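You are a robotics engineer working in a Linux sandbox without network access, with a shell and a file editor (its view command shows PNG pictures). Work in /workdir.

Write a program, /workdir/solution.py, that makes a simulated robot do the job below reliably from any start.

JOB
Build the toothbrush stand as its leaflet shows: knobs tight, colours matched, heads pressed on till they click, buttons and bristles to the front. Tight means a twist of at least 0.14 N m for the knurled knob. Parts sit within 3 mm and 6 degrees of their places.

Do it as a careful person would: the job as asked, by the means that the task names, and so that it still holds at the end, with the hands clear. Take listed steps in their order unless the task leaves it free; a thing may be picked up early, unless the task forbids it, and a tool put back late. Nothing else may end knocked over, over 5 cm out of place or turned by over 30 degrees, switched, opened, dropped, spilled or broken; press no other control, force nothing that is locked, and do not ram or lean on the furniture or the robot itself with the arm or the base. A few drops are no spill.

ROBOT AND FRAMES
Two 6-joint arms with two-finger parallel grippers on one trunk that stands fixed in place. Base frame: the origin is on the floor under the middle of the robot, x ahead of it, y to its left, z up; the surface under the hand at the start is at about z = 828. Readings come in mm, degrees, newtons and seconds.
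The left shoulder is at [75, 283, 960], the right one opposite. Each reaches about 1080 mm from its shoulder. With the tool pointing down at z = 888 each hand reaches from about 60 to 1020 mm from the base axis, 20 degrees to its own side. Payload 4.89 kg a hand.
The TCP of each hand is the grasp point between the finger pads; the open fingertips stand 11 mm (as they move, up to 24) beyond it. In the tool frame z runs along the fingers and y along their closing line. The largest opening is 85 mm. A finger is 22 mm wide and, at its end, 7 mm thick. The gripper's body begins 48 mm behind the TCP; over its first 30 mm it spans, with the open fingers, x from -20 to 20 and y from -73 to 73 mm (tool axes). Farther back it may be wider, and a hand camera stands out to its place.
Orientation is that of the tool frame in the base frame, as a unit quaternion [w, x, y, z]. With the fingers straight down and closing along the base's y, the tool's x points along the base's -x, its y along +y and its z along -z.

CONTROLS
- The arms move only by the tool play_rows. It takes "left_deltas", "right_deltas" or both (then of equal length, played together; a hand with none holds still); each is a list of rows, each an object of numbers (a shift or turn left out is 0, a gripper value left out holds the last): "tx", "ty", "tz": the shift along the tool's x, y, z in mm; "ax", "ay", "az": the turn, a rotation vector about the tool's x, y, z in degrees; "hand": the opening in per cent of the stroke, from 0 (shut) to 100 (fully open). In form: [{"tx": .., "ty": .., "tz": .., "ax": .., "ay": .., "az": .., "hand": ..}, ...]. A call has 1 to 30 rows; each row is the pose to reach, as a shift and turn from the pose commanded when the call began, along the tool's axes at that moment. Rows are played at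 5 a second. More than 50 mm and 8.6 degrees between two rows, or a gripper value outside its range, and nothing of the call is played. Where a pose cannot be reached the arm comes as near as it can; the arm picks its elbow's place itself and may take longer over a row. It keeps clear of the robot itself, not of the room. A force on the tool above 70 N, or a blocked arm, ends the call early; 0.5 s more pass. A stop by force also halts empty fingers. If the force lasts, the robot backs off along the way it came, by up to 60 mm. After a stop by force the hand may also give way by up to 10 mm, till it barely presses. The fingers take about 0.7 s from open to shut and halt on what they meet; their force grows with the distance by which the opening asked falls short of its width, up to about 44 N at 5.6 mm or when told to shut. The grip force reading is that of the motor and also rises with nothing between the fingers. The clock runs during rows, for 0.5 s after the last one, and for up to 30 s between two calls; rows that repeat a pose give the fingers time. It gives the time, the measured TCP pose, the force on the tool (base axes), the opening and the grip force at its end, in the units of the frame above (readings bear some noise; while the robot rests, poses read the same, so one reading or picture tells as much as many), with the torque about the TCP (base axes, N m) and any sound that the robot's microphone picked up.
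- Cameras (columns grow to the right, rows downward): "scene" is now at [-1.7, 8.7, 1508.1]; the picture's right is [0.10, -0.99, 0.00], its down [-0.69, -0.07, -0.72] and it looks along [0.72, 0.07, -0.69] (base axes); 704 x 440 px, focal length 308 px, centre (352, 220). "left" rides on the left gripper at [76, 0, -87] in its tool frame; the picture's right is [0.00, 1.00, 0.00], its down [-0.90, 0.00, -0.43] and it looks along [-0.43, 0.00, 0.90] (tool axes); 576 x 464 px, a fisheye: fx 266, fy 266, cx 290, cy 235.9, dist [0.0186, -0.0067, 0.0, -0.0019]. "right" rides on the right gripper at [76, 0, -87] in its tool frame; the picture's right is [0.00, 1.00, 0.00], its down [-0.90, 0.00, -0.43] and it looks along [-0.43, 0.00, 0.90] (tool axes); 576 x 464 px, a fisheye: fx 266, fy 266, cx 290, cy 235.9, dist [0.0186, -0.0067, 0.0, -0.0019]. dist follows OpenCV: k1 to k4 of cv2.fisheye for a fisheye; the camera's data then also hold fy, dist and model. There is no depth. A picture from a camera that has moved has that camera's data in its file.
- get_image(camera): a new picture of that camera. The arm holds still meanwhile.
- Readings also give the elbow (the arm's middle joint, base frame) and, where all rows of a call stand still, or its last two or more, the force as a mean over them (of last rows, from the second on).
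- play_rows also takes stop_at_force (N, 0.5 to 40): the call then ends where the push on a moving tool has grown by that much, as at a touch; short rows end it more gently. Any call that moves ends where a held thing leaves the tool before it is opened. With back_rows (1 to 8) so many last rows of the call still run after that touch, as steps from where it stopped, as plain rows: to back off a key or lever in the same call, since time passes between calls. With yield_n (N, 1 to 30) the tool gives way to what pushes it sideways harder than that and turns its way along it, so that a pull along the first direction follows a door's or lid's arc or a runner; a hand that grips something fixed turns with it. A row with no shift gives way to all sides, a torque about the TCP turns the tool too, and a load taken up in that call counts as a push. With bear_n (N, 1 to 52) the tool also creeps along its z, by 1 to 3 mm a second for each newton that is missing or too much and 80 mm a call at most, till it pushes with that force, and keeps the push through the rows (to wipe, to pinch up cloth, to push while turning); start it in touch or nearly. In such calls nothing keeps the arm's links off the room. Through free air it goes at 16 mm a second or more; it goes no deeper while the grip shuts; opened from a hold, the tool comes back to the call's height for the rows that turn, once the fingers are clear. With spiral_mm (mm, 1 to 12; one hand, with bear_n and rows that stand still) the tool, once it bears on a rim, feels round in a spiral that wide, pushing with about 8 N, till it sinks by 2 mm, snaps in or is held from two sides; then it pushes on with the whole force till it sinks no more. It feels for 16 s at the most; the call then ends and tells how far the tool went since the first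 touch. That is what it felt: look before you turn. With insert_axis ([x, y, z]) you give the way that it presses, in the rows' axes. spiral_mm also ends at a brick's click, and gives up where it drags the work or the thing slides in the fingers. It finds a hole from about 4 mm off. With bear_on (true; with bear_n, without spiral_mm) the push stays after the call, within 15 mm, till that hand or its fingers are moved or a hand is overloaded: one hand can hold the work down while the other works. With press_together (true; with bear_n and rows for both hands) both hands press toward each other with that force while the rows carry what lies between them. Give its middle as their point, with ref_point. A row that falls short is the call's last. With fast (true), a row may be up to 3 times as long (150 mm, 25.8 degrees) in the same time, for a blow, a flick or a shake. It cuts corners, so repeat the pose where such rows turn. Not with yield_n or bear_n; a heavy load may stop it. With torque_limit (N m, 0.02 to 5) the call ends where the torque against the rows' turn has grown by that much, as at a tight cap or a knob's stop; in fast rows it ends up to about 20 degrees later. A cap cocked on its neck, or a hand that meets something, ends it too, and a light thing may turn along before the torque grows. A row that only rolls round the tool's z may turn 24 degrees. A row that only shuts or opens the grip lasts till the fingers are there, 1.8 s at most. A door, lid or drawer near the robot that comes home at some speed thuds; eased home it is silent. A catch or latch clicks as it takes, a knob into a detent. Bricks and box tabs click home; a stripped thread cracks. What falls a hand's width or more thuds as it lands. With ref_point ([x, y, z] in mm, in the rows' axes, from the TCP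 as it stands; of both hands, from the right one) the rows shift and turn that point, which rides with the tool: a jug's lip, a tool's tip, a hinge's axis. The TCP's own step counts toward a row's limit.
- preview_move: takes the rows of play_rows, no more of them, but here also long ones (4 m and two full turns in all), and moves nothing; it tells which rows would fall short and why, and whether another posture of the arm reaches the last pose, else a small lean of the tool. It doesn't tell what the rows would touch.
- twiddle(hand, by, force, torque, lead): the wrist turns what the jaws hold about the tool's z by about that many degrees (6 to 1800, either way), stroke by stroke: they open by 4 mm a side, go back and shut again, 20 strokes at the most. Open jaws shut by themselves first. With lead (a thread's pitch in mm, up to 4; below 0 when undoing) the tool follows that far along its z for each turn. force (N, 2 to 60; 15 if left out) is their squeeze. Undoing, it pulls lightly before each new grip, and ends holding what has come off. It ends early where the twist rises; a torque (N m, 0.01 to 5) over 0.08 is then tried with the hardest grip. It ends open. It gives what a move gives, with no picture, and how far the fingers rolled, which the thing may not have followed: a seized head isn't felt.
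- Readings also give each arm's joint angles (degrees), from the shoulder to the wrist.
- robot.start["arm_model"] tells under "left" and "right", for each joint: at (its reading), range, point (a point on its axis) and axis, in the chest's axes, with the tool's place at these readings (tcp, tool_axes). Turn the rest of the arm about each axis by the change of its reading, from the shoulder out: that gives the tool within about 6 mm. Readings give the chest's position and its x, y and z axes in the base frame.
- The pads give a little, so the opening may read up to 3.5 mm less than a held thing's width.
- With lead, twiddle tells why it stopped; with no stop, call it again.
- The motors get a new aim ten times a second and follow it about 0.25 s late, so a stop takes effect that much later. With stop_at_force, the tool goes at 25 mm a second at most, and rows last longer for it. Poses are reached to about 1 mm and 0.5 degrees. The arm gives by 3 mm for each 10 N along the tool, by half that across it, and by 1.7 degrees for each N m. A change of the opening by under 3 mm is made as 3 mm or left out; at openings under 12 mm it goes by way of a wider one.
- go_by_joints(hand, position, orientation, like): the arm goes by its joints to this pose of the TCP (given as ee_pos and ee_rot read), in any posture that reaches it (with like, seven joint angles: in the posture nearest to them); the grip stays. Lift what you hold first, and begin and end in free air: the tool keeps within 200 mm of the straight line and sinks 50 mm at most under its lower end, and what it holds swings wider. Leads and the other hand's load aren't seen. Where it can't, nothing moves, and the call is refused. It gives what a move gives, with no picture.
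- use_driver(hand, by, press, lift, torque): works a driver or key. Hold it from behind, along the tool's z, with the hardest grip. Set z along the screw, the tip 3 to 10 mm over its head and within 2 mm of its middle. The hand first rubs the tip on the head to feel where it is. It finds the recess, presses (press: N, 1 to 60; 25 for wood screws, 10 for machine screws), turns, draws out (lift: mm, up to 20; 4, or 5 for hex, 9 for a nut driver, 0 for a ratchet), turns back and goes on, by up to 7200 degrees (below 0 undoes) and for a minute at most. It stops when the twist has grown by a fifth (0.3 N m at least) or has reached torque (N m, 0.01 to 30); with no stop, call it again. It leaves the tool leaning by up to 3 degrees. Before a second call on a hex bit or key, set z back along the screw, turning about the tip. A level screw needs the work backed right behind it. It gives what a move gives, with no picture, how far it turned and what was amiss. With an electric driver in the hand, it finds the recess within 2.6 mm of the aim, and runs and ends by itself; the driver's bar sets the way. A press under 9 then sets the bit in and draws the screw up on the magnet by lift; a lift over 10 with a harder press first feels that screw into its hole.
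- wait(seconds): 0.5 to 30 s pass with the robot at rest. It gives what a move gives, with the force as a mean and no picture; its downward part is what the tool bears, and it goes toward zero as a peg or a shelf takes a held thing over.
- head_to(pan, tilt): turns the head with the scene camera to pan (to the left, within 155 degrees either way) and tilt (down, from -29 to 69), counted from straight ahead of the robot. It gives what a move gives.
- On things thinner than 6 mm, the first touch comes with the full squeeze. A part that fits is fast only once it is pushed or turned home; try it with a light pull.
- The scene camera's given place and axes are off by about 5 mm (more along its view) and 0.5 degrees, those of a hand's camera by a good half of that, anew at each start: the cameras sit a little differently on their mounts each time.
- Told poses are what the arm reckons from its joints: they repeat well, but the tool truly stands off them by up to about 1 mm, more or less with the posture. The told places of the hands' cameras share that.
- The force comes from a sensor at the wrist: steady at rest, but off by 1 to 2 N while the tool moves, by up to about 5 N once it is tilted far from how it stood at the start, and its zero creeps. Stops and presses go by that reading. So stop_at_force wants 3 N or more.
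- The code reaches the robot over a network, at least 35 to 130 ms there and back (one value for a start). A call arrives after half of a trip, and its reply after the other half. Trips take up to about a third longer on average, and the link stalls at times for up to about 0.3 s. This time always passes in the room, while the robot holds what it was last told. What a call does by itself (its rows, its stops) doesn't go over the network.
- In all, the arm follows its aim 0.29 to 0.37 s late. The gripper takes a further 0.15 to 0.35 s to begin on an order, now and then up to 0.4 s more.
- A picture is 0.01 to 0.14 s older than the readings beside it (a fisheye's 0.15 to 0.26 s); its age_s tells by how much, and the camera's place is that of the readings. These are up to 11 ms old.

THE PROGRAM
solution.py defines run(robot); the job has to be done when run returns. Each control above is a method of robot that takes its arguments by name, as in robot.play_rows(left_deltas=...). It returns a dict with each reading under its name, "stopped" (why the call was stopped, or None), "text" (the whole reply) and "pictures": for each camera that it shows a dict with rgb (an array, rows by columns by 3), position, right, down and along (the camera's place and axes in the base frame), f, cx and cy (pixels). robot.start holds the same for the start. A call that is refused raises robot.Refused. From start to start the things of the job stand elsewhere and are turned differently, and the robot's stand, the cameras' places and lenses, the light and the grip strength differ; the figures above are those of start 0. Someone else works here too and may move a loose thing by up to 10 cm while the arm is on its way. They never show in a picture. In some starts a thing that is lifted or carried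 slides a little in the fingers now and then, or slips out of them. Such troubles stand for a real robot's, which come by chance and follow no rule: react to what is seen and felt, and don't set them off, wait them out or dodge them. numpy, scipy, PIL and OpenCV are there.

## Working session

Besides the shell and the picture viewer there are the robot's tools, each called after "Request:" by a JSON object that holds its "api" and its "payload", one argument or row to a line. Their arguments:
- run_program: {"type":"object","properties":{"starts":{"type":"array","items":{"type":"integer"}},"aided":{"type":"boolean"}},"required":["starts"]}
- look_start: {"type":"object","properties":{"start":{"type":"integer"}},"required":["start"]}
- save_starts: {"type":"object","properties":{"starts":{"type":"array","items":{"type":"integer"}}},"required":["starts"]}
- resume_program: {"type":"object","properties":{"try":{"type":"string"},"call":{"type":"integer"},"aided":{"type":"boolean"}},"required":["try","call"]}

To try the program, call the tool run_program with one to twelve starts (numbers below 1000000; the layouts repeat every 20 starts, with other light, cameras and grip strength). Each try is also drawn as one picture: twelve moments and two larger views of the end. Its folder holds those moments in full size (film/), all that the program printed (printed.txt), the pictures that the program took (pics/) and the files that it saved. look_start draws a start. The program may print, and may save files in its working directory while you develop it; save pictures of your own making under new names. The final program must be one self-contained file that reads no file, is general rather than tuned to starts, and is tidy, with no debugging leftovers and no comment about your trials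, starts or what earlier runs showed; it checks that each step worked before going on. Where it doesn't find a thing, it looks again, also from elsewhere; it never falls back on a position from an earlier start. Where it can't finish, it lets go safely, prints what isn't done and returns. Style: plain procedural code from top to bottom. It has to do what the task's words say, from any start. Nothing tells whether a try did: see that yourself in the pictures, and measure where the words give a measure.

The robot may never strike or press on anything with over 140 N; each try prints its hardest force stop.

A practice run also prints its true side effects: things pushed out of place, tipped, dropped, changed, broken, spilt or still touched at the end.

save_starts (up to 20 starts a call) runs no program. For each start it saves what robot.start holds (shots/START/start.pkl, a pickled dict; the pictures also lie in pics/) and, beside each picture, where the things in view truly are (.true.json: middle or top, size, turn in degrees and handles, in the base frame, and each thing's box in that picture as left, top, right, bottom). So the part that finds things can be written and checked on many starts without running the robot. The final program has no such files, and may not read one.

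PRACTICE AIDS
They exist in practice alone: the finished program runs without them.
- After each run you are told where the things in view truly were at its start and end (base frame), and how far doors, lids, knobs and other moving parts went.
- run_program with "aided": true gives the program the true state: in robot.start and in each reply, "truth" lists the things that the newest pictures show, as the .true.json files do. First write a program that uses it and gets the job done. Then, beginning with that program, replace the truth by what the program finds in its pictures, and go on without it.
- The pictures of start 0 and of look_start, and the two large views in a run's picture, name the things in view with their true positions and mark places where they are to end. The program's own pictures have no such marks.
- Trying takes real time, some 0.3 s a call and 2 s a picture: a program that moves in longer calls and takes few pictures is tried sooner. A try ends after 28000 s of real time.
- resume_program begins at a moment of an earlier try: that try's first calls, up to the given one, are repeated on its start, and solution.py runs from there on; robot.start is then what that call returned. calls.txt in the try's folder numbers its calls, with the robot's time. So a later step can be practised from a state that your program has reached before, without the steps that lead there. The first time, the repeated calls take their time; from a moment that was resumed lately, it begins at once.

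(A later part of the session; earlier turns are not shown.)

View /workdir/v/a.png

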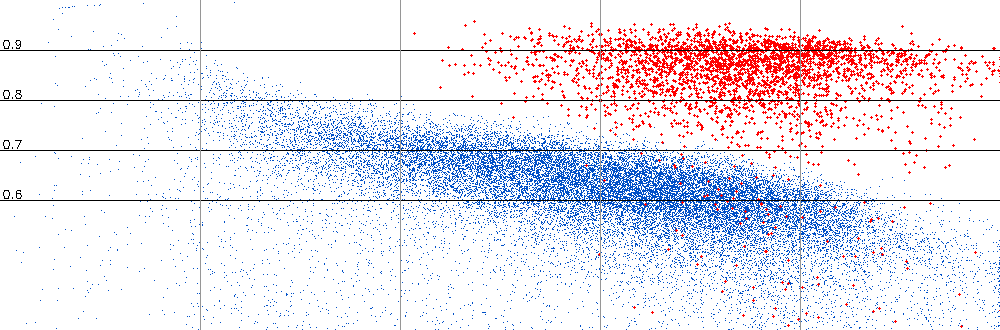

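```bash
cd /workdir && wc -l src/* && cat src/a_head.py && cat src/d_see.py
```

```text
   139 src/a_head.py
    94 src/b_arm.py
   172 src/c_move.py
   332 src/d_see.py
    70 src/dev.txt
   140 src/e_world.py
   282 src/f_find.py
   158 src/g_survey.py
   187 src/h_plan.py
   493 src/i_handle.py
    59 src/j_main.py
     1 src/known.txt
    30 src/z_data.py
    40 src/z_drop.py
    27 src/z_jam.py
     1 src/z_none.py
   129 src/z_phys.py
  2354 total
"""Builds the toothbrush stand: spacers, rack plate, knobs, handles, heads, beaker.

Lengths are in mm, angles in degrees, forces in N. A pose is [x, y, z, yaw, tilt]: the tool
points down, is tilted about its closing line (towards its camera's side) and then yawed.
"""
import itertools
import re

import cv2
import numpy as np
from scipy.ndimage import maximum_filter1d
from scipy.optimize import least_squares
from scipy.spatial.transform import Rotation

# The kit. Places on the base run along it from the middle of its four discs.
BASE_THICK = 22.5
DISCS = (-67.5, -22.5, 22.5, 67.5)
DISC_RADIUS = 18.5
RODS = (-106.0, 106.0)
ROD_HEIGHT = 74.5
RING = 159.0
PLATE_HOLE = 14.2
TRAY_FLOOR = 4.0
TRAY_HALF = (130.0, 100.0)
TRAY_RIM = 18.0
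BARE_DEPTH = 265.0  # from the counter's edge; other things stand behind that
LEAFLET_LEAN = 33.0
LABEL_HALF_ANGLE = 20.0
BUTTON_AT, BUTTON_RADIUS = (0.0, -13.5, 92.0), 3.2
BRUSH_AT, BRUSH_SIZE = (0.0, 1.5, 61.0), (6.3, 12.5)
SIZE = {  # radius and height
    "spacer": (7.5, 55.0), "knob": (11.0, 18.0), "beaker": (28.0, 85.0),
    "handle": (13.0, 150.0), "head": (6.8, 68.0), "plate": (24.0, 8.0),
}
PROFILE = {  # heights and radii of the coloured bodies
    "handle": ((0, 13.0), (108, 13.0), (129, 9.6)),
    "head": ((0, 6.5), (14, 7.0), (30, 4.9), (42, 3.5), (50, 3.1)),
    "beaker": ((0, 28.0), (85, 28.0)),
}
SEAT = {  # how high a part's foot is set above the base, and how far above that it meets its rod, hole or ring
    "spacer": (0.0, 74.5), "plate": (55.0, 19.5), "knob": (68.5, 6.0),
    "handle": (0.0, 63.0), "head": (143.0, 7.0), "beaker": (0.0, 5.0),
}
GRASP = {  # the height at which a part is taken, how far beyond the TCP that lies, and its width there
    "spacer": (42.0, 5.0, 16.0), "plate": (10.0, 12.5, 48.0), "knob": (12.0, 15.0, 22.0),
    "handle": (103.0, 5.0, 26.0), "head": (55.0, 1.0, 13.0), "beaker": (68.0, 5.0, 56.0),
}
FALLEN_GRASPS = {  # the heights at which a lying part may be taken, the best first
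    "spacer": (42, 30, 52, 13, 3), "knob": (17, 9, 1), "handle": (103, 80, 55, 30, 8),
    "head": (19,), "beaker": (68, 45, 17, 82, 3),
}
TRAVEL = {"head": 13.0, "knob": 5.5}  # how much farther a seated part is pressed or screwed
HOLDERS = {"handle": (17.5, 22.0), "head": (2.5, 16.0)}  # radius and height of what holds them in their tray
COLOURS = ("blue", "pink", "green", "orange")
HUES = {  # middle hue, its tolerance, least saturation
    "blue": (225, 25, 0.40), "pink": (340, 24, 0.16), "green": (112, 40, 0.28),
    "orange": (20, 14, 0.70), "teal": (174, 18, 0.35), "bamboo": (42, 10, 0.33), "wood": (25, 10, 0.22),
    "brown": (35, 19, 0.33), "bristle": (200, 13, 0.35),
}

# The robot.
UPPER_ARM, FOREARM, ARM_OFFSET, WRIST, TOOL = 425.0, 392.2, 134.0, 100.0, 242.0
STROKE = 85.0
CARRY_STEP = 20.0
CAMERA = np.array([76.0, 0.0, -87.0])
SIDE = {"left": 1, "right": -1}
UP = np.array([0.0, 0.0, 1.0])

state = {}


class Trouble(Exception):
    """A step did not work."""


# ---------------------------------------------------------------- geometry

def heading(angle):
    return np.array([np.cos(np.radians(angle)), np.sin(np.radians(angle)), 0.0])


def wrap(angle):
    return (angle + 180.0) % 360.0 - 180.0


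def bearing(vector):
    return np.degrees(np.arctan2(vector[1], vector[0]))


def unit(vectors):
    return vectors / (np.linalg.norm(vectors, axis=-1, keepdims=True) + 1e-9)


def yaw_axes(yaw):
    return np.stack([heading(yaw), heading(yaw + 90), UP], 1)


def lying_axes(direction):
    return np.stack([heading(direction + 90), UP, heading(direction)], 1)


def tool_axes(pose):
    c, s = np.cos(np.radians(pose[4])), np.sin(np.radians(pose[4]))
    return yaw_axes(pose[3]) @ np.array([[-c, 0, -s], [0, 1, 0], [s, 0, -c]])


def make_pose(point, yaw, tilt=0.0):
    return np.array([point[0], point[1], point[2], yaw, tilt], float)


def raised(pose, height):
    return pose + np.array([0, 0, height, 0, 0])


def upright(part):
    return part["axes"][2, 2] > 0.95


def middle_of(part):
    return part["at"] + part["axes"][:, 2] * SIZE[part["kind"]][1] / 2


def turn_over(part):
    part.update(at=2 * middle_of(part) - part["at"], axes=part["axes"] * (1, -1, -1))


def yaw_of(part):
    return bearing(part["axes"][:, 0])


def name_of(part):
    return " ".join(filter(None, (part.get("colour"), part["kind"])))


def on_base(along, height=0.0, across=0.0):
    """A point given in the frame of the stand's base; across is positive towards its back."""
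    base = state["base"]
    return base["at"] + yaw_axes(base["yaw"]) @ np.array([along, across, height])


# ---------------------------------------------------------------- pictures

def make_view(picture):
    axes = np.stack([picture["right"], picture["down"], picture["along"]], 1)
    rgb = picture["rgb"].astype(np.float32) / 255
    view = {"rgb": rgb, "told": (np.array(picture["position"], float), axes),
            "focal": np.array([picture["f"], picture.get("fy", picture["f"])]),
            "centre": np.array([picture["cx"], picture["cy"]]),
            "dist": picture["dist"] if picture.get("model") == "fisheye" else None,
            "free": np.ones(rgb.shape[:2], np.float32)}
    return mounted(view, np.zeros(6))


def mounted(view, error):
    """The view with its camera shifted and turned on its mount by the given error."""
    place, axes = view["told"]
    return dict(view, place=place + axes @ error[:3],
                axes=axes @ Rotation.from_rotvec(error[3:], degrees=True).as_matrix())


def project(view, points):
    local = (np.asarray(points) - view["place"]) @ view["axes"]
    if view["dist"] is None:
        scale = 1 / np.maximum(local[..., 2], 1e-3)
    else:
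        radius = np.hypot(local[..., 0], local[..., 1]) + 1e-9
        angle = np.minimum(np.arctan2(radius, local[..., 2]), 1.6)
        scale = angle * np.polyval(np.r_[view["dist"][::-1], 1], angle ** 2) / radius
    return view["centre"] + view["focal"] * local[..., :2] * scale[..., None]


def sample(view, points, layer="rgb"):
    """What the picture, or its layer of a named colour, shows at a grid (rows by columns by 3) of points."""
    if layer not in view:
        view[layer] = shade(view["rgb"], layer).astype(np.float32)
    pixels = project(view, points).astype(np.float32)
    mode = cv2.INTER_CUBIC if layer == "rgb" else cv2.INTER_LINEAR
    return cv2.remap(view[layer], pixels[..., 0], pixels[..., 1], mode)


def cover(view, centres, radii):
    """Marks the pixels that the given balls hide."""
    ranges = np.linalg.norm(centres - view["place"], axis=1)
    for pixel, radius, distance in zip(project(view, centres), radii, ranges):
        if distance > 1.5 * radius:
            size = view["focal"][0] * np.arcsin(radius / distance)
            cv2.circle(view["free"], (int(pixel[0]), int(pixel[1])), int(size + 1), 0.0, -1)


def hand_view(hand, picture):
    view = mounted(make_view(picture), state["mount"][hand])
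    view["tool"] = place, axes = measured(hand)
    rows, columns = np.indices(view["free"].shape)
    view["free"][np.hypot(columns - view["centre"][0], rows - view["centre"][1]) > 1.06 * view["focal"][0]] = 0
    balls = gripper_shape(opening_of(hand))
    balls = balls[balls[:, 0] < 40]
    cover(view, place + balls[:, :3] @ axes.T, balls[:, 3])
    return view


def look(camera):
    picture = state["robot"].get_image(camera=camera)["pictures"][camera]
    return make_view(picture) if camera == "scene" else hand_view(camera, picture)


def level_grid(centre, half_x, half_y, cell):
    """Points of a level plane; rows run along x and columns along y."""
    x, y = np.meshgrid(np.arange(-half_x, half_x + cell / 2, cell),
                       np.arange(-half_y, half_y + cell / 2, cell), indexing="ij")
    return np.stack([x, y, 0 * x], -1) + centre


def shade(rgb, name):
    """From 0 to 1: how well the pixels fit a named colour."""
    hue, saturation, value = np.moveaxis(cv2.cvtColor(np.clip(rgb, 1e-3, 1).astype(np.float32), cv2.COLOR_RGB2HSV), -1, 0)
    if name == "black":
        return np.clip((0.24 - value) / 0.08, 0, 1)
    if name == "grey":
        return np.clip((0.32 - saturation) / 0.1, 0, 1) * np.clip((value - 0.15) / 0.06, 0, 1)
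    if name == "white":
        return np.clip((0.30 - saturation) / 0.1, 0, 1) * np.clip((value - 0.40) / 0.15, 0, 1)
    middle, tolerance, least = HUES[name]
    least = least * (1 - 0.3 * np.clip((value - 0.9) / 0.08, 0, 1))  # glare bleaches colours
    return (np.clip((tolerance - np.abs(wrap(hue - middle))) / 4 + 0.5, 0, 1)
            * np.clip((saturation - least) / 0.1 + 0.5, 0, 1) * np.clip((value - 0.06) / 0.05, 0, 1))


def smooth(layer, sigma):
    return cv2.GaussianBlur(layer.astype(np.float32), (0, 0), sigma)


def match(grid, probes, yaws):
    """Finds a pattern on a level grid. A probe is (layer, along, across); returns place, yaw, mean."""
    cell = grid[1, 0, 0] - grid[0, 0, 0]
    pad = int(max(np.hypot(along, across) for _, along, across in probes) / cell) + 2
    padded = {id(layer): np.pad(layer, pad) for layer, _, _ in probes}
    rows, columns = grid.shape[:2]
    best = (None, 0.0, -np.inf)
    for yaw in yaws:
        total = np.zeros((rows, columns), np.float32)
        for layer, along, across in probes:
            i, j = np.round((along * heading(yaw) + across * heading(yaw + 90))[:2] / cell).astype(int) + pad
            total += padded[id(layer)][i:i + rows, j:j + columns]
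        if total.max() / len(probes) > best[2]:
            best = (grid.reshape(-1, 3)[total.argmax()].copy(), float(yaw), total.max() / len(probes))
    return best


# ---------------------------------------------------------------- fitting outlines
# An outline is a list of strands: (points, tangents, outward, colour inside, colour outside or None).
# Inside, "dark" stands for anything darker than what lies outside, and None for anything unlike it.

EDGE_BLEED = 0.5  # by how much a coloured shape may look swollen or shrunk


def circle(centre, radius, count, axes=np.eye(3)):
    """Points, tangents and outward directions of a circle about the third of the axes."""
    angles = np.arange(count) * 2 * np.pi / count
    outward = np.outer(np.cos(angles), axes[:, 0]) + np.outer(np.sin(angles), axes[:, 1])
    return centre + radius * outward, np.cross(axes[:, 2], outward), outward


def find_edges(view, strand, reach):
    """Looks across a strand for its edge in the picture.

    Returns the directions searched, how far off the edge lies, where it was found and where
    the strand is in sight at all.
    """
    points, tangents, outward, inside, outside = strand
    normals = unit(np.cross(tangents, points - view["place"]))
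    normals *= np.sign((normals * outward).sum(1, keepdims=True) + 1e-9)
    step = np.linalg.norm(points - view["place"], axis=1).mean() / view["focal"][0] / 4
    half = int(reach / step) + 1
    steps = np.arange(-half - 14, half + 15) * step
    grid = points[:, None] + normals[:, None] * steps[None, :, None]
    rgb = cv2.blur(sample(view, grid), (3, 1))
    tried, rows = np.arange(14, 2 * half + 15), np.arange(len(points))[:, None]
    step_over = rgb[:, tried + 5] - rgb[:, tried - 5]
    if inside in ("dark", None):
        contrast = step_over.mean(2) if inside else np.linalg.norm(step_over, axis=2)
        merit = np.ones_like(contrast)
    else:
        within = cv2.blur(shade(rgb, inside).astype(np.float32), (9, 1))
        beyond = 1 - within if outside is None else cv2.blur(shade(rgb, outside).astype(np.float32), (9, 1))
        contrast = np.linalg.norm(step_over, axis=2)
        merit = within[:, tried - 7] * beyond[:, tried + 7]
    best = ((merit * np.minimum(contrast, 0.3)) * (1 - 0.3 * np.abs(steps[tried]) / reach)).argmax(1)[:, None]
    near = best + 14 + np.arange(-9, 10)
    light = np.maximum(rgb, 0) ** 1.6  # the lens blurs light, not pixel values
    change = light[rows, best + 24] - light[rows, best + 4]
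    slope = ((light[rows, near + 1] - light[rows, near - 1]) * change).sum(2)
    weight = np.maximum(slope - 0.4 * slope.max(1, keepdims=True), 0) + 1e-9
    in_sight = sample(view, points[None], "free")[0] > 0.5
    found = in_sight & (merit[rows, best][:, 0] > 0.3) & (contrast[rows, best][:, 0] > 0.04)
    return normals, (weight * steps[near]).sum(1) / weight.sum(1), found, in_sight


def fit_outline(views, outline, at, axes, play, reaches, frame=np.eye(3)):
    """Shifts and turns a thing till outline(view, at, axes) lies on the edges in the views.

    play tells how far it may well shift along, and turn about, the axes of the frame.
    Returns its place, its axes, the share of the outline in sight that fits, and how many points do.
    """
    firmness = 1 / np.maximum(np.r_[play[:3], np.radians(play[3:]), EDGE_BLEED], 1e-4) ** 2
    total = np.zeros(7)
    for reach in reaches:
        rows, misses, pixel, sighted = [], [], [], 0
        for view in views:
            for strand in outline(view, at, axes):
                if len(strand[0]):
                    normals, offsets, found, in_sight = find_edges(view, strand, reach)
                    bleeds = np.full(len(found), strand[3] not in ("dark", None))
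                    rows.append(np.c_[normals @ frame, np.cross(strand[0] - at, normals) @ frame, bleeds][found])
                    misses.append(offsets[found])
                    pixel.append(np.linalg.norm(strand[0][found] - view["place"], axis=1) / view["focal"][0])
                    sighted += in_sight.sum()
        if sum(map(len, misses)) < 6:
            return at, axes, 0.0, 0
        rows, misses, pixel = np.concatenate(rows), np.concatenate(misses), np.concatenate(pixel)
        move = np.zeros(7)
        for scale in (1.0, 0.5, 0.3, 0.2, 0.2):
            weight = 1 / (1 + ((misses - rows @ move) / np.maximum(scale * reach, 0.4 * pixel)) ** 2) / pixel ** 2
            move = np.linalg.solve(rows.T @ (weight[:, None] * rows) + np.diag(firmness),
                                   rows.T @ (weight * misses) - firmness * total)
        total[:6] += move[:6]
        at, axes = at + frame @ move[:3], Rotation.from_rotvec(frame @ move[3:6]).as_matrix() @ axes
    fitting = int((np.abs(misses - rows @ move) < 0.25 + 0.7 * pixel).sum())
    return at, axes, fitting / sighted, fitting


def plate_outline(view, at, axes):
    """The plate's edges: of each wall the upper or the lower one, whichever borders on the background."""
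    sides = [((along, side * 24.0, 0), (1, 0, 0), (0, side, 0)) for along in range(-112, 113, 7) for side in (-1, 1)]
    sides += [((side * 120.0, across, 0), (0, 1, 0), (side, 0, 0)) for across in range(-18, 19, 3) for side in (-1, 1)]
    for along in DISCS:
        rim, tangents, outward = circle(np.array([along, 0, 0]), PLATE_HOLE, 24)
        sides += list(zip(rim, tangents, -outward))
    points, tangents, outward = np.moveaxis(np.array(sides, float), 1, 0) @ axes.T
    hidden = ((view["place"] - at - points) * outward).sum(1) < 0
    return [(at + points[which] + height * axes[:, 2], tangents[which], outward[which], colour, None)
            for which, height, colour in ((hidden, SIZE["plate"][1], "bamboo"), (~hidden, 0, "brown"))]


def stand_outline(view, at, axes):
    """The discs on the base, or the plate once it hides them."""
    if parts_of("plate", placed=True):
        return plate_outline(view, at + SIZE["spacer"][1] * axes[:, 2], axes)
    return [circle(at + along * axes[:, 0], DISC_RADIUS, 48, axes) + (colour, "grey")
            for along, colour in zip(DISCS, state["base"]["colours"])]


def limbs(view, at, axes, profile, lowest):
    """The two edges along which a turned shape bends out of sight."""
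    profile, axis, sight = np.array(profile, float), axes[:, 2], view["place"] - at
    heights = np.linspace(lowest + 2, profile[-1, 0] - 2, 20)
    radii = np.interp(heights, *profile.T)
    slopes = np.interp(heights + 0.5, *profile.T) - np.interp(heights - 0.5, *profile.T)
    aside = sight - (sight @ axis) * axis
    cosine = (radii - slopes * (heights - sight @ axis)) / (np.linalg.norm(aside) + 1e-6)
    shown = np.tile(np.abs(cosine) < 1, 2)
    heights, radii, slopes, cosine = (np.tile(row, 2)[shown, None] for row in (heights, radii, slopes, cosine))
    sides = np.repeat([-1, 1], 20)[shown, None]
    outward = cosine * unit(aside) + sides * np.sqrt(1 - cosine ** 2) * np.cross(axis, unit(aside))
    return at + heights * axis + radii * outward, axis + slopes * outward, outward


def arc(view, at, axes, height, radius, near, way=0):
    """The near or the far part of a circle round a turned shape; outward is along its axis if way is given."""
    points, tangents, outward = circle(at + height * axes[:, 2], radius, 36, axes)
    keep = (((view["place"] - points) * outward).sum(1) > 0) == near
    return points[keep], tangents[keep], (0 * outward + way * axes[:, 2] if way else outward)[keep]


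def outline_of(part):
    """The function that gives a part's outline as seen in a view."""
    kind, colour = part["kind"], part.get("colour", "teal")
    radius, height = SIZE[kind]

    def outline(view, at, axes):
        seen = view, at, axes
        if kind == "spacer":
            top = at + height * axes[:, 2]
            return [circle(top, 7.8, 32, axes) + (None, None), circle(top, 4.0, 16, axes) + ("dark", None)]
        if kind == "knob" and part.get("lost"):  # its top is a mirror, and may look like anything
            return [circle(at + height * axes[:, 2], 9.0, 36, axes) + (None, None)]
        if kind == "knob":
            return [arc(*seen, height, 9.0, False) + ("grey", None)]
        whole = kind != "handle" or part.get("held") or not upright(part)
        strands = [limbs(*seen, PROFILE[kind], 10 * (kind == "handle") if whole else 66) + (colour, None)]
        if kind == "beaker":  # from close by, its glossy sides only mirror what is around
            strands = [] if part.get("held") else strands
            strands += [arc(*seen, height, 25.3, True) + ("dark", None), arc(*seen, height, radius, False) + (colour, None),
                        arc(*seen, 0, radius, True, -1) + (None, None)]
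        if kind == "head":
            strands.append(arc(*seen, 1.8, 5.8, True, -1) + (colour, None))
        if kind == "handle":
            strands.append(arc(*seen, 129.2, 9.6, True, 1) + (colour, "grey"))
            strands.append(arc(*seen, 130.6, 9.2, False) + ("grey", None))
            if whole:
                strands.append(arc(*seen, 10.4, radius, True, -1) + ("dark", None))
        return strands

    return plate_outline if kind == "plate" else outline


def brush_outline(view, at, axes):
    """The round brush at the top of a head, which points to the head's front."""
    seen = view, at + axes @ BRUSH_AT, axes[:, [0, 2, 1]] * (1, 1, -1)
    radius, length = BRUSH_SIZE
    return [limbs(*seen, ((0, radius), (length, radius)), 0) + (None, None),
            arc(*seen, length, radius, (view["place"] - at) @ axes[:, 1] > 0, 1) + (None, None)]


def label_outline(view, at, axes):
    """A handle's button, and the long edges of the light label round it."""
    strands = [circle(at + axes @ BUTTON_AT, BUTTON_RADIUS, 14, axes[:, [2, 0, 1]]) + ("dark", None)]
    heights = np.arange(72, 101, 2)
    for side in (-1, 1):
        way = axes @ heading(side * LABEL_HALF_ANGLE - 90)
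        if unit((view["place"] - at) * (1, 1, 0)) @ way > 0.5:
            along, outward = (np.tile(row, (len(heights), 1)) for row in (axes[:, 2], side * np.cross(way, axes[:, 2])))
            strands.append((at + 13.3 * way + heights[:, None] * along, along, outward, "dark", None))
    return strands


# ---------------------------------------------------------------- finding the base

def spot_base(view):
    """Looks for four coloured discs in a row on grey; returns the base or None."""
    grid = level_grid((720, 20, state["table"] + BASE_THICK), 330, 480, 3.0)
    rgb, free = sample(view, grid), sample(view, grid, "free")
    colours = {name: smooth(shade(rgb, name) * free, 2) for name in COLOURS}
    coloured, grey = np.max(list(colours.values()), 0), smooth(shade(rgb, "grey") * free, 1)
    probes = [(coloured, along + dx, dy) for along in DISCS for dx, dy in ((-8, 0), (8, 0), (0, -8), (0, 8))]
    probes += [(grey, along, across) for along in (-100, -45, 0, 45, 100, 140, 180) for across in (-30, 30)]
    at, yaw, score = match(grid, probes, range(0, 360, 2))
    base = {"at": at, "yaw": wrap(yaw)}
    spots = [np.round((at + along * heading(yaw) - grid[0, 0])[:2] / 3).astype(int) for along in DISCS]
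    spots = np.clip(spots, 0, np.array(grey.shape) - 1)
    base["colours"] = [max(COLOURS, key=lambda name: colours[name][i, j]) for i, j in spots]
    return base if score > 0.6 and len(set(base["colours"])) == 4 else None


def fit_mount(hand, views):
    """Finds how the camera sits on its mount, and where the base is, from views of the discs."""
    base, error = dict(state["base"]), state["mount"][hand]
    for reaches in ((8, 4, 2), (3, 1.5)):
        seen = []
        for view in views:
            view = mounted(view, error)
            for along, colour in zip(DISCS, base["colours"]):
                centre, _, _, count = fit_outline(
                    [view], lambda view, at, axes: [circle(at, DISC_RADIUS, 48) + (colour, "grey")],
                    base["at"] + along * heading(base["yaw"]), np.eye(3), (20, 20, 10, 0, 0, 0), reaches)
                if count > 32:
                    seen.append((view, along, project(view, centre)))
        if len(seen) < 2.5 * len(views):
            return False

        def misses(q):
            pixels = [project(mounted(view, q[4:]), q[:3] + along * heading(q[3])) - pixel
                      for view, along, pixel in seen]
            return np.r_[np.ravel(pixels), q[4:7] * 0.1, q[7:] * 1.0]

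        fit = least_squares(misses, np.r_[base["at"], base["yaw"], error], loss="soft_l1", f_scale=0.3)
        base["at"], base["yaw"], error = fit.x[:3], fit.x[3], fit.x[4:]
    if np.percentile(np.abs(fit.fun), 90) > 0.7:
        return False
    state["mount"][hand] = error
    state.update(base=base, table=base["at"][2] - BASE_THICK)
    return True
```

```bash
cd /workdir && cat t_n.py && cat t_y.py && cat ed.py && cat rec.sh && ls runs | tail -20
```

```text
import core as C, numpy as np, pickle, cv2, sys, copy
from t_base import setup
from devlib import start
def load(d):
    D=pickle.load(open(f'runs/{d}/data.pkl','rb')); s=int(d.split('start')[1]); setup(start(s%20))
    C.state.update(mount=D['mount'],trays=D['trays'],table=D['table']); return D
def view(D,n,state=True):
    k=D['views'][n]; v={a:b for a,b in k.items() if a not in ('png','free','parts','base')}
    v['rgb']=cv2.imdecode(k['png'],1).astype(np.float32)/255
    v['free']=np.unpackbits(k['free'])[:v['rgb'][...,0].size].reshape(v['rgb'].shape[:2]).astype(np.float32)
    if state:
        C.state['parts']=copy.deepcopy(k['parts']); C.state['base']=copy.deepcopy(k['base'])
    return v
def cur(D,n): return C.state['parts'][D['views'][n]['part']]
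def show(rgb,g=0.7): return (255*np.clip(rgb,0,1)**g).astype(np.uint8)[:,:,::-1].copy()
def tile(ims,cols,out='v/a.png'):
    ims=list(ims)
    while len(ims)%cols: ims.append(ims[0]*0)
    cv2.imwrite(out,np.vstack([np.hstack(ims[i:i+cols]) for i in range(0,len(ims),cols)]))
def label(im,t): cv2.putText(im,str(t),(5,15),0,.5,(0,255,255),1); return im
def sheet(D,ns,cols=3,scale=1):
    tile([label(cv2.resize(show(view(D,n,False)['rgb']),None,fx=scale,fy=scale,interpolation=cv2.INTER_AREA),f"{n} {D['views'][n]['tag']}") for n in ns],cols)
def draw(v,outline,at,axes,reach=2,k=3,w=190,h=240):
    im=cv2.resize(show(v['rgb']),None,fx=k,fy=k,interpolation=cv2.INTER_CUBIC); P=[]
    for s in outline(v,at,axes):
        if not len(s[0]): continue
        n,o,f,sight=C.find_edges(v,s,reach)
        for p,q,ok in zip(C.project(v,s[0]),C.project(v,s[0]+n*o[:,None]),f):
            cv2.circle(im,tuple(((p+.5)*k).astype(int)),1,(0,0,255),-1); P.append((p+.5)*k)
            if ok: cv2.circle(im,tuple(((q+.5)*k).astype(int)),1,(0,255,255),-1)
    c=np.clip((np.min(P,0)+np.max(P,0))/2,(w,h),np.array(im.shape[1::-1])-(w,h)).astype(int); return im[c[1]-h:c[1]+h,c[0]-w:c[0]+w].copy()
def tr(v,part):
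    c=[t for t in (v['truth'] or []) if part['kind'] in t['name'] and part.get('colour','') in t['name'] and 'tray' not in t['name']]
    if not c: return None
    mid=part['at']+part['axes'][:,2]*C.SIZE[part['kind']][1]/2
    return min(c,key=lambda t:np.linalg.norm(t['centre']-mid))
def named(v,n): return [t for t in (v['truth'] or []) if n in t['name']]
if __name__=='__main__':
    D=load(sys.argv[1]); sheet(D,[int(a) for a in sys.argv[2:]])
from t_n import *
import glob
O=[];W=[]
def hsv(v,P):
    P=np.array(P)[None]; ok=C.sample(v,P,'free')[0]>.5
    return cv2.cvtColor(np.clip(C.sample(v,P),1e-3,1),cv2.COLOR_RGB2HSV)[0][ok]
for d in sorted(glob.glob('runs/0[12]*/data.pkl')):
    d=d.split('/')[1]
    if d<'016': continue
    D=load(d); V=D['views']
    if len(V)<24: continue
    view(D,23); parts=C.state['parts']; b=C.state['base']
    for n in (9,10,11):
        v=view(D,n,False)
        for p in parts:
            if p.get('colour')=='orange' and 'at' in p:
                for h in ((60,75,110,120) if p['kind']=='handle' else (8,14,20,26)):
                    c=p['at']+h*C.UP; a=C.unit(np.cross(C.UP,c-v['place'])); r=np.interp(h,*np.array(C.PROFILE[p['kind']]).T)
                    O.append(hsv(v,[c+k*r*a for k in (-.7,-.4,.4,.7)]))
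    for n in (0,3,4,12,15,16):
        v=view(D,n,False); W.append(hsv(v,[C.on_base(al,-22.5,s*ac) for al in range(-110,190,15) for ac in (50,56,65,80) for s in (-1,1)]))
im=np.full((500,1000,3),255,np.uint8)
for k,(X,col) in enumerate(((W,(200,80,0)),(O,(0,0,255)))):
    X=np.concatenate(X); X=X[np.abs(X[:,0]-20)<16]
    for h,s,v in X: im[min(499,int(500-500*s)),min(999,int(1000*v))]=col; k and cv2.circle(im,(int(1000*v),int(500-500*s)),1,col,-1)
for s in (.6,.7,.8,.9): cv2.line(im,(0,int(500-500*s)),(999,int(500-500*s)),(0,0,0),1); cv2.putText(im,str(s),(2,int(498-500*s)),0,.4,(0,0,0))
for v in (.2,.4,.6,.8): cv2.line(im,(int(1000*v),0),(int(1000*v),499),(150,150,150),1)
cv2.imwrite('v/a.png',im[:330])
def sub(f,a,b):
    f=f if '/' in f or not f[1]=='_' or f[0]=='t' else 'src/'+f
    s=open(f).read(); assert s.count(a)==1,(f,a,s.count(a)); open(f,'w').write(s.replace(a,b))
#!/bin/bash
# rec.sh RUN PATTERN N : the recovery's lines after a drop
awk "/DROPPED $2/{f=1} f&&/INSTALL/{exit} f" runs/$1/out.txt | grep -v "^ *[0-9.]* *> \|poise\| stand \|False 0.0\|RECOVER\|dev drop\|plan None\|  ! \|  roll" | sed 's/F=\[[^]]*\] op=0.0//; s/\.[0-9]\([],]\)/\1/g' | cut -c1-150 | head -${3:-14}
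024_start100
024_start102
024_start105
024_start106
025_start104
025_start112
025_start113
025_start117
026_start107
026_start109
026_start110
026_start111
027_start118
027_start119
027_start120
027_start121
028_start122
028_start123
028_start124
028_start125
```

```bash
cd /workdir && cat src/b_arm.py src/c_move.py src/e_world.py
```

```text
# ---------------------------------------------------------------- arm and room model

def arm_azimuth(hand, wrist):
    """The way the arm points when its wrist is at that place."""
    out = wrist - state["shoulder"][hand]
    return bearing(out) + SIDE[hand] * np.degrees(np.arcsin(ARM_OFFSET / max(np.hypot(out[0], out[1]), ARM_OFFSET + 1)))


def arm_shape(hand, pose):
    """Returns the reach to spare (below 0: out of reach) and balls that cover the arm."""
    axes, shoulder = tool_axes(pose), state["shoulder"][hand]
    wrist = pose[:3] - TOOL * axes[:, 2]
    azimuth = arm_azimuth(hand, wrist)
    normal = heading(azimuth + 90)
    link = np.cross(axes[:, 2], normal)
    link /= np.linalg.norm(link)
    knuckle = wrist - WRIST * link
    forearm_end = knuckle + SIDE[hand] * ARM_OFFSET * normal
    span = forearm_end - shoulder
    length = np.linalg.norm(span)
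    roll = np.degrees(np.arctan2(link @ axes[:, 1], -link @ axes[:, 0]))
    roll = abs(pose[3] - azimuth + wrap(-roll - pose[3] + azimuth))
    spare = min(UPPER_ARM + FOREARM - 6 - length, length - 250, 5 * (170 - roll))
    foot = min((length ** 2 + UPPER_ARM ** 2 - FOREARM ** 2) / (2 * length), UPPER_ARM)
    elbow = shoulder + (span * foot + np.cross(span, normal) * np.sqrt(UPPER_ARM ** 2 - foot ** 2)) / length
    centres = [wrist, knuckle, (knuckle + forearm_end) / 2]
    centres += [forearm_end + (elbow - forearm_end) * k for k in (0, 0.15, 0.3, 0.45)]
    return spare, np.c_[centres, np.full(len(centres), 52.0)]


def fingertip(opening):
    """How far the fingertips stand beyond the TCP."""
    return np.sqrt(57.15 ** 2 - (opening / 2 - 5.4) ** 2) - 32.6


def gripper_shape(opening):
    """Balls (x, y, z, radius) that cover the gripper, in the tool frame."""
    opening = round(opening)
    if opening not in state["shapes"]:
        half, tip = opening / 2, fingertip(opening)
        knee = np.array([57 + 0.11 * opening, -64 - 0.28 * opening])
        rods = [  # from (y, z), to (y, z), radius, half width
            ((half + 3.5, tip - 3.5), (half + 3.5, tip - 36), 3.5, 8),
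            ((half + 9, tip - 9), (half + 9, tip - 36), 4, 6),
            ((half + 9, tip - 43), (half + 27, tip - 51), 6.5, 9),
            ((half + 27, tip - 51), knee, 6.5, 9),
            ((half + 8, tip - 46), (14, -80), 6, 14),
            (knee, (30, -84), 6.5, 3),
            ((6, -59), (32, -84), 10, 11),
        ]
        balls = []
        for start, end, radius, width in rods:
            count = int(np.hypot(*np.subtract(end, start)) / radius) + 2
            for y, z in np.linspace(start, end, count):
                balls += [(x, s * y, z, radius) for x in (-width, 0, width) for s in (-1, 1)]
        balls += [(x, y, -110, 12) for x in (-27, 0, 27) for y in (-20, 20)]
        balls += [(0, 0, z, 41) for z in (-125, -150, -175, -200)]
        balls += [(-46, y, z, 13) for y in (-9, 9) for z in (-92, -105, -118)]
        balls += [(78, 0, -100, 21), (55, 0, -114, 11)]
        state["shapes"][opening] = np.array(balls, float)
    return state["shapes"][opening]


def block(centre, half, yaw=0.0, corner=0.0, axes=None):
    """An obstacle: a box whose upright edges may be rounded."""
    axes = yaw_axes(yaw) if axes is None else axes
    return np.r_[centre, axes.ravel(), half, corner]


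def post(foot, radius, height, axes=np.eye(3)):
    return block(foot + axes[:, 2] * height / 2, (radius, radius, height / 2), corner=radius, axes=axes)


def distances(points, blocks):
    """Signed distance of each point (columns) from each block (rows)."""
    local = np.abs((points[None] - blocks[:, None, :3]) @ blocks[:, 3:12].reshape(-1, 3, 3))
    corner = blocks[:, None, 15]
    beyond = local - blocks[:, None, 12:15]
    flat = beyond[..., :2] + corner[..., None]
    side = np.linalg.norm(np.maximum(flat, 0), axis=2) + np.minimum(flat.max(2), 0) - corner
    top = beyond[..., 2]
    return np.hypot(np.maximum(side, 0), np.maximum(top, 0)) + np.minimum(np.maximum(side, top), 0)


def clearance(hand, pose, balls, blocks):
    """Returns the reach to spare and the least gap (30 at most) between arm, gripper or load and the blocks."""
    spare, arm = arm_shape(hand, pose)
    centres = pose[:3] + balls[:, :3] @ tool_axes(pose).T
    gap = min(30.0, (distances(arm[:, :3], blocks) - arm[:, 3]).min())
    near = blocks[distances(centres[::7], blocks).min(1) < 130]
    if len(near):
        gap = min(gap, (distances(centres, near) - balls[:, 3]).min())
    return spare, gap

# ---------------------------------------------------------------- moving

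def call(name, **arguments):
    try:
        state["reply"] = getattr(state["robot"], name)(**arguments)
    except state["robot"].Refused as refusal:
        raise Trouble("the robot refused: %s" % refusal)
    if re.search("heard:.*(snap|click)", state["reply"]["text"]):
        state["clicked"] = True
    return state["reply"]


def measured(hand):
    """The TCP's place and the tool's axes, as last read."""
    reply = state["reply"]
    w, x, y, z = reply[hand + "_ee_rot"]
    return np.array(reply[hand + "_ee_pos"], float), Rotation.from_quat([x, y, z, w]).as_matrix()


def pose_of(hand):
    place, axes = measured(hand)
    joints = state["reply"][hand + "_joint angles"]
    rough = (joints[6] - joints[0]) * SIDE[hand]
    yaw = rough + wrap(np.degrees(np.arctan2(-axes[0, 1], axes[1, 1])) - rough)
    return make_pose(place, yaw, np.degrees(np.arctan2(-axes[:, 2] @ heading(yaw), -axes[2, 2])))


def opening_of(hand):
    return float(np.clip(state["reply"][hand + "_opening"], 0, STROKE))


def force_on(hand):
    return np.array(state["reply"][hand + "_contact_force"], float)


def make_row(shift, turn=(0, 0, 0)):
    return dict(zip(("tx", "ty", "tz", "ax", "ay", "az"), map(float, np.r_[shift, turn])))


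def play(hand, rows, **options):
    return call("play_rows", **{hand + "_deltas": rows}, **options)


def play_poses(hand, poses, opening=None, **options):
    """Plays the poses as rows; returns why the arm was stopped, or None."""
    for first in range(0, len(poses), 30):
        place, axes = measured(hand)
        rows = [make_row(axes.T @ (pose[:3] - place),
                         Rotation.from_matrix(axes.T @ tool_axes(pose)).as_rotvec(degrees=True))
                for pose in poses[first:first + 30]]
        if opening is not None:
            rows[0]["hand"] = 100 * opening / STROKE
        if play(hand, rows, **options)["stopped"]:
            return state["reply"]["stopped"]
    return None


def spaced(waypoints, step, turn=8.0):
    """Poses along the waypoints, at most a step or a turn apart."""
    waypoints = np.array(waypoints)
    legs = np.diff(waypoints, axis=0)
    lengths = np.maximum(np.linalg.norm(legs[:, :3], axis=1) / step, np.linalg.norm(legs[:, 3:], axis=1) / turn)
    poses = []
    for start, leg, length in zip(waypoints, legs, lengths):
        count = int(np.ceil(length))
        poses += [start + leg * k / count for k in range(1, count + 1)]
    return poses or [waypoints[-1]]


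def glide(hand, waypoints, opening=None, step=35.0, **options):
    """Moves through the waypoints and comes to rest."""
    start = pose_of(hand)
    poses = [start] + spaced([start] + list(waypoints), step)
    if len(poses) > 3:
        poses[1:-1] = [0.7 * poses[0] + 0.3 * poses[1]] + poses[1:-1] + [0.3 * poses[-2] + 0.7 * poses[-1]]
    stopped = play_poses(hand, poses[1:] + poses[-1:], opening, **options)
    if stopped:
        raise Trouble("the %s hand was stopped: %s" % (hand, stopped))


def shift(hand, by, step=5.0, **options):
    """Shifts the tool in a straight line; returns why it was stopped, or None."""
    by = measured(hand)[1].T @ np.asarray(by, float)
    count = int(np.clip(np.ceil(np.linalg.norm(by) / step), 1, 29))
    rows = [make_row(by * k / count) for k in range(1, count + 1)]
    return play(hand, rows + rows[-1:], **options)["stopped"]


def set_opening(hand, opening):
    """Opens or shuts the fingers; returns the opening reached."""
    play(hand, [{"hand": 100 * opening / STROKE}] * 2)
    return opening_of(hand)


def carried(hand):
    """Balls that cover what the hand holds."""
    return np.concatenate([np.zeros((0, 4))] + [load_shape(part) for part in state["parts"] if part.get("held") == hand])


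def within_reach(hand, pose, spare=15.0):
    """The pose, drawn in towards the shoulder as far as the arm's reach asks."""
    pose = pose.copy()
    inward = state["shoulder"][hand][:2] - pose[:2]
    for _ in range(30):
        if arm_shape(hand, pose)[0] >= spare:
            break
        pose[:2] += 10 * inward / np.linalg.norm(inward)
    return pose


def low_ways(hand, start, goal, balls, blocks):
    """Ways on which a load stays low and over flat ground, so that a fall does little harm; the best comes first."""
    blocks = np.r_[blocks, [block((state["edge"] + BARE_DEPTH + 100, 0, state["table"]), (100, 900, 60))]]
    tracks, ways = [[goal]], []
    for lane in (start[0], goal[0], *(state["edge"] + np.arange(50, 236, 30))):
        tracks.append([np.r_[lane, start[1:]], np.r_[lane, goal[1:]], goal])
    for track in tracks:
        poses = np.array([start] + spaced([start] + track, CARRY_STEP))
        poses[:, 2] = lowest = min(start[2], goal[2])
        poses[[0, -1], 2] = start[2], goal[2]
        for pose in poses[1:-1]:
            while pose[2] < lowest + 220:
                lacking = 22 - clearance(hand, pose, balls, blocks)[1]
                if lacking <= 0:
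                    break
                pose[2] += max(6, lacking)
        heights = np.minimum(np.maximum.accumulate(poses[:, 2]), np.maximum.accumulate(poses[::-1, 2])[::-1])
        poses[:, 2] = maximum_filter1d(heights, 3)
        uneven = room_at(poses[:, :3] * (1, 1, 0) + UP * state["table"], blocks) < 18
        risk = poses[:, 2] - lowest + 30 + 2 * np.maximum(state["edge"] + 80 - poses[:, 0], 0) + 100 * uneven
        ways.append((risk.sum(), list(poses) + [goal]))
    return [way for _, way in sorted(ways, key=lambda way: way[0])]


def travel(hand, goal, opening=None):
    """Goes to the goal by a way that keeps arm, gripper and load clear of everything known."""
    start, blocks = pose_of(hand), obstacles()
    load = carried(hand)
    balls = np.r_[gripper_shape(opening_of(hand)), load]
    if opening is not None and abs(opening - opening_of(hand)) > 3:
        balls = np.r_[balls, gripper_shape(opening)]
    ends = [clearance(hand, pose, balls, blocks) for pose in (start, goal)]
    if ends[1][0] < -12:
        raise Trouble("the %s hand cannot reach there" % hand)
    least_spare = min(0.0, ends[0][0], ends[1][0]) - 1
    ways, detours = low_ways(hand, start, goal, balls, blocks) if len(load) else [[goal]], []
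    margin, step = (16.0, CARRY_STEP) if len(load) else (25.0, 45.0)
    for height in max(start[2], goal[2]) + np.array([0, 25, 50, 80, 120, 160, 220]):
        above = [within_reach(hand, raised(pose, height - pose[2]), 3) for pose in (start, goal)]
        middle = (above[0] + above[1]) / 2
        middle[:2] += 0.2 * (state["shoulder"][hand][:2] * (1, 0) - middle[:2])
        ways.append(above + [goal])
        (detours if len(load) else ways).append([above[0], middle, above[1], goal])  # it may leave the counter
        detours.append([above[0], *(np.array(above) * (1, 1, 1, 1, 0)), above[1], goal])  # it turns untilted
    best = (-np.inf, None)
    for way in ways + detours:
        worst = np.inf
        for pose in spaced([start] + way, 16, 8):
            spare, gap = clearance(hand, pose, balls, blocks)
            wanted = min([margin] + [end[1] + 0.15 * np.linalg.norm(pose[:3] - at[:3])
                                     for end, at in zip(ends, (start, goal))])
            worst = min(worst, gap - wanted, -100 if spare < least_spare else np.inf)
            if worst <= best[0]:
                break
        if worst > best[0]:
            best = (worst, way)
        if best[0] > -1:
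            break
    if best[0] < -18:
        raise Trouble("no clear way for the %s hand" % hand)
    glide(hand, best[1], opening, step)


# ---------------------------------------------------------------- what stands where
# A part is a dict: kind, colour, at (the middle of its foot), axes (x along the stand's row, z its
# own axis) and, as the job goes on: along (its place on the base), held (by which hand), grip,
# lost, fallen, placed (on its seat), fast (pressed home or turned right) and done.

def parts_of(kind, **having):
    return [part for part in state["parts"]
            if part["kind"] == kind and all(part.get(key, False) == value for key, value in having.items())]


def part_blocks(part):
    radius, height = SIZE[part["kind"]]
    at, axes = part["at"], part["axes"]
    if part["kind"] == "plate":
        return [block(at + axes[:, 2] * height / 2, (120, radius, height / 2), axes=axes)]
    if part["kind"] == "handle":
        return [post(at, radius, 116, axes), post(at, 11, 130, axes), post(at, 2.5, height, axes)]
    if part["kind"] == "head":
        return [post(at, radius, height, axes), block(at + axes @ (0, -6, 61), (7, 5, 7), axes=axes)]
    return [post(at, radius, height, axes)]


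def load_shape(part):
    """Balls that cover a held part, in the tool frame."""
    radius, height = SIZE[part["kind"]]
    if part["kind"] == "plate":
        points, radius = [(x, y, 4) for x in range(-115, 116, 10) for y in (-19, 0, 19)], 5.0
    else:
        points = [(0, 0, z) for z in np.linspace(0.7 * radius, height - radius, int(height / radius) + 1)]
    offset, axes = part["grip"]
    return np.c_[offset + np.array(points) @ axes.T, np.full(len(points), radius)]


def base_block():
    return block(on_base(36, -BASE_THICK / 2), (162, 45, BASE_THICK / 2), state["base"]["yaw"])


def tray_block(hand):
    tray = state["trays"][hand]
    return block(tray["at"], TRAY_HALF + (100,), tray["yaw"])


def floor_under(points):
    """The height of the counter, tray floor, base or fitted plate under the points."""
    flat = np.reshape(points, (-1, 3)) * (1, 1, 0) + UP * (state["table"] + 1)
    floor = np.full(len(flat), state["table"])
    supports = [(tray_block(hand), TRAY_FLOOR) for hand in state["trays"]]
    supports.append((base_block(), BASE_THICK))
    if parts_of("plate", placed=True):
        supports.append((block(on_base(0), (120, 24, 50), state["base"]["yaw"]), BASE_THICK + SEAT["handle"][1]))
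    for support, height in supports:
        floor[distances(flat, support[None])[0] < 0] = state["table"] + height
    return floor.reshape(np.shape(points)[:-1])


def rim_through(part):
    """The yaw of the tray's rim that the part is wedged on, or None if it stands free."""
    tray = state["trays"]["left"]
    beyond = np.abs((part["at"] - tray["at"]) @ yaw_axes(tray["yaw"]))[:2] - TRAY_HALF
    if part["kind"] == "spacer" and upright(part) and -6.5 < beyond.max() < 3:
        return tray["yaw"] + 90 * (beyond[0] > beyond[1])
    return None


def other(hand):
    return "right" if hand == "left" else "left"


BEHIND_TRAY = {"left": ((-65, 265), (235, 100, 215)), "right": ((110, 190), (190, 50, 90))}


def obstacles(without=()):
    """What the hands keep clear of: all that is known, and the room behind and beside the trays."""
    table = state["table"]
    blocks = [block((900, 0, table - 200), (520, 1500, 200))]
    if "base" in state:
        blocks += [base_block(), post(on_base(RING), 32, 5)] + [post(on_base(along), 3, ROD_HEIGHT) for along in RODS]
        blocks += [post(on_base(along), 3, 9) for along in DISCS] + state["holders"] + state["busy"]
    for part in state["parts"]:
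        if "at" in part and not part.get("held") and not any(part is left_out for left_out in without):
            blocks += part_blocks(part)
    for hand, tray in state["trays"].items():
        axes = yaw_axes(tray["yaw"])
        for centre, half in (((-128, 0), (2, 100, TRAY_RIM)), ((128, 0), (2, 100, TRAY_RIM)),
                             ((0, -98), (130, 2, TRAY_RIM)), ((0, 98), (130, 2, TRAY_RIM)),
                             ((0, 0), TRAY_HALF + (TRAY_FLOOR,)), ((0, 330), (320, 100, 215)), BEHIND_TRAY[hand]):
            blocks.append(block(tray["at"] + axes[:, :2] @ centre, half, axes=axes))
        if "room" in tray:  # this tray has two pegs and two rests for the plate; the leaflet leans back beside it
            blocks += [post(tray["at"] + axes @ (-90, across, 0), 3.5, TRAY_RIM) for across in (-55, 0)]
            blocks += [block(tray["at"] + axes @ (along, 64, 0), (5, 28, TRAY_RIM), axes=axes) for along in (-70, 70)]
            leaning = axes @ Rotation.from_euler("x", 90 - LEAFLET_LEAN, degrees=True).as_matrix()
            middle = tray["at"] + axes @ (-200 - tray["room"], -130, 0) + leaning @ (0, 148, -90)
            blocks.append(block(middle, (200, 148, 90), axes=leaning))
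    return np.array(blocks)


def room_at(points, blocks):
    """How far points on the floor are from whatever stands up from it."""
    standing = blocks[blocks[:, 2] + blocks[:, 14] > state["table"] + TRAY_FLOOR + 1]
    return distances(points + UP * 12, standing).min(0)


def park(hand):
    travel(hand, make_pose((380, 400 * SIDE[hand], state["table"] + 320), 0))


def use(hand):
    """Gets the other hand out of the way."""
    if state["working"] != hand:
        park(other(hand))
        state["working"] = hand


def viewpoint(hand, point, distance, yaw, tilt=0.0):
    """A free pose within reach whose tool points at the point from about that far away."""
    pose = make_pose(point, yaw, tilt)
    pose[:3] -= distance * tool_axes(pose)[:, 2]
    blocks = obstacles()
    balls = np.r_[gripper_shape(STROKE), carried(hand)]
    for height in range(0, 260, 15):
        tried = within_reach(hand, raised(pose, height), 25)
        if clearance(hand, tried, balls, blocks)[1] > 22:
            break
    return tried


def look_around(hand, point, looks):
    """Views of a point; each look is a yaw (inwards for either hand), a tilt and a distance."""
    use(hand)
    views = []
    for yaw, tilt, distance in looks:
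        pose = viewpoint(hand, point, distance, yaw * SIDE[hand], tilt)
        if arm_shape(hand, pose)[0] > 0:
            travel(hand, pose, None if len(carried(hand)) else STROKE)
            views.append(look(hand))
    if not views:
        raise Trouble("the %s hand cannot look there" % hand)
    return views
```

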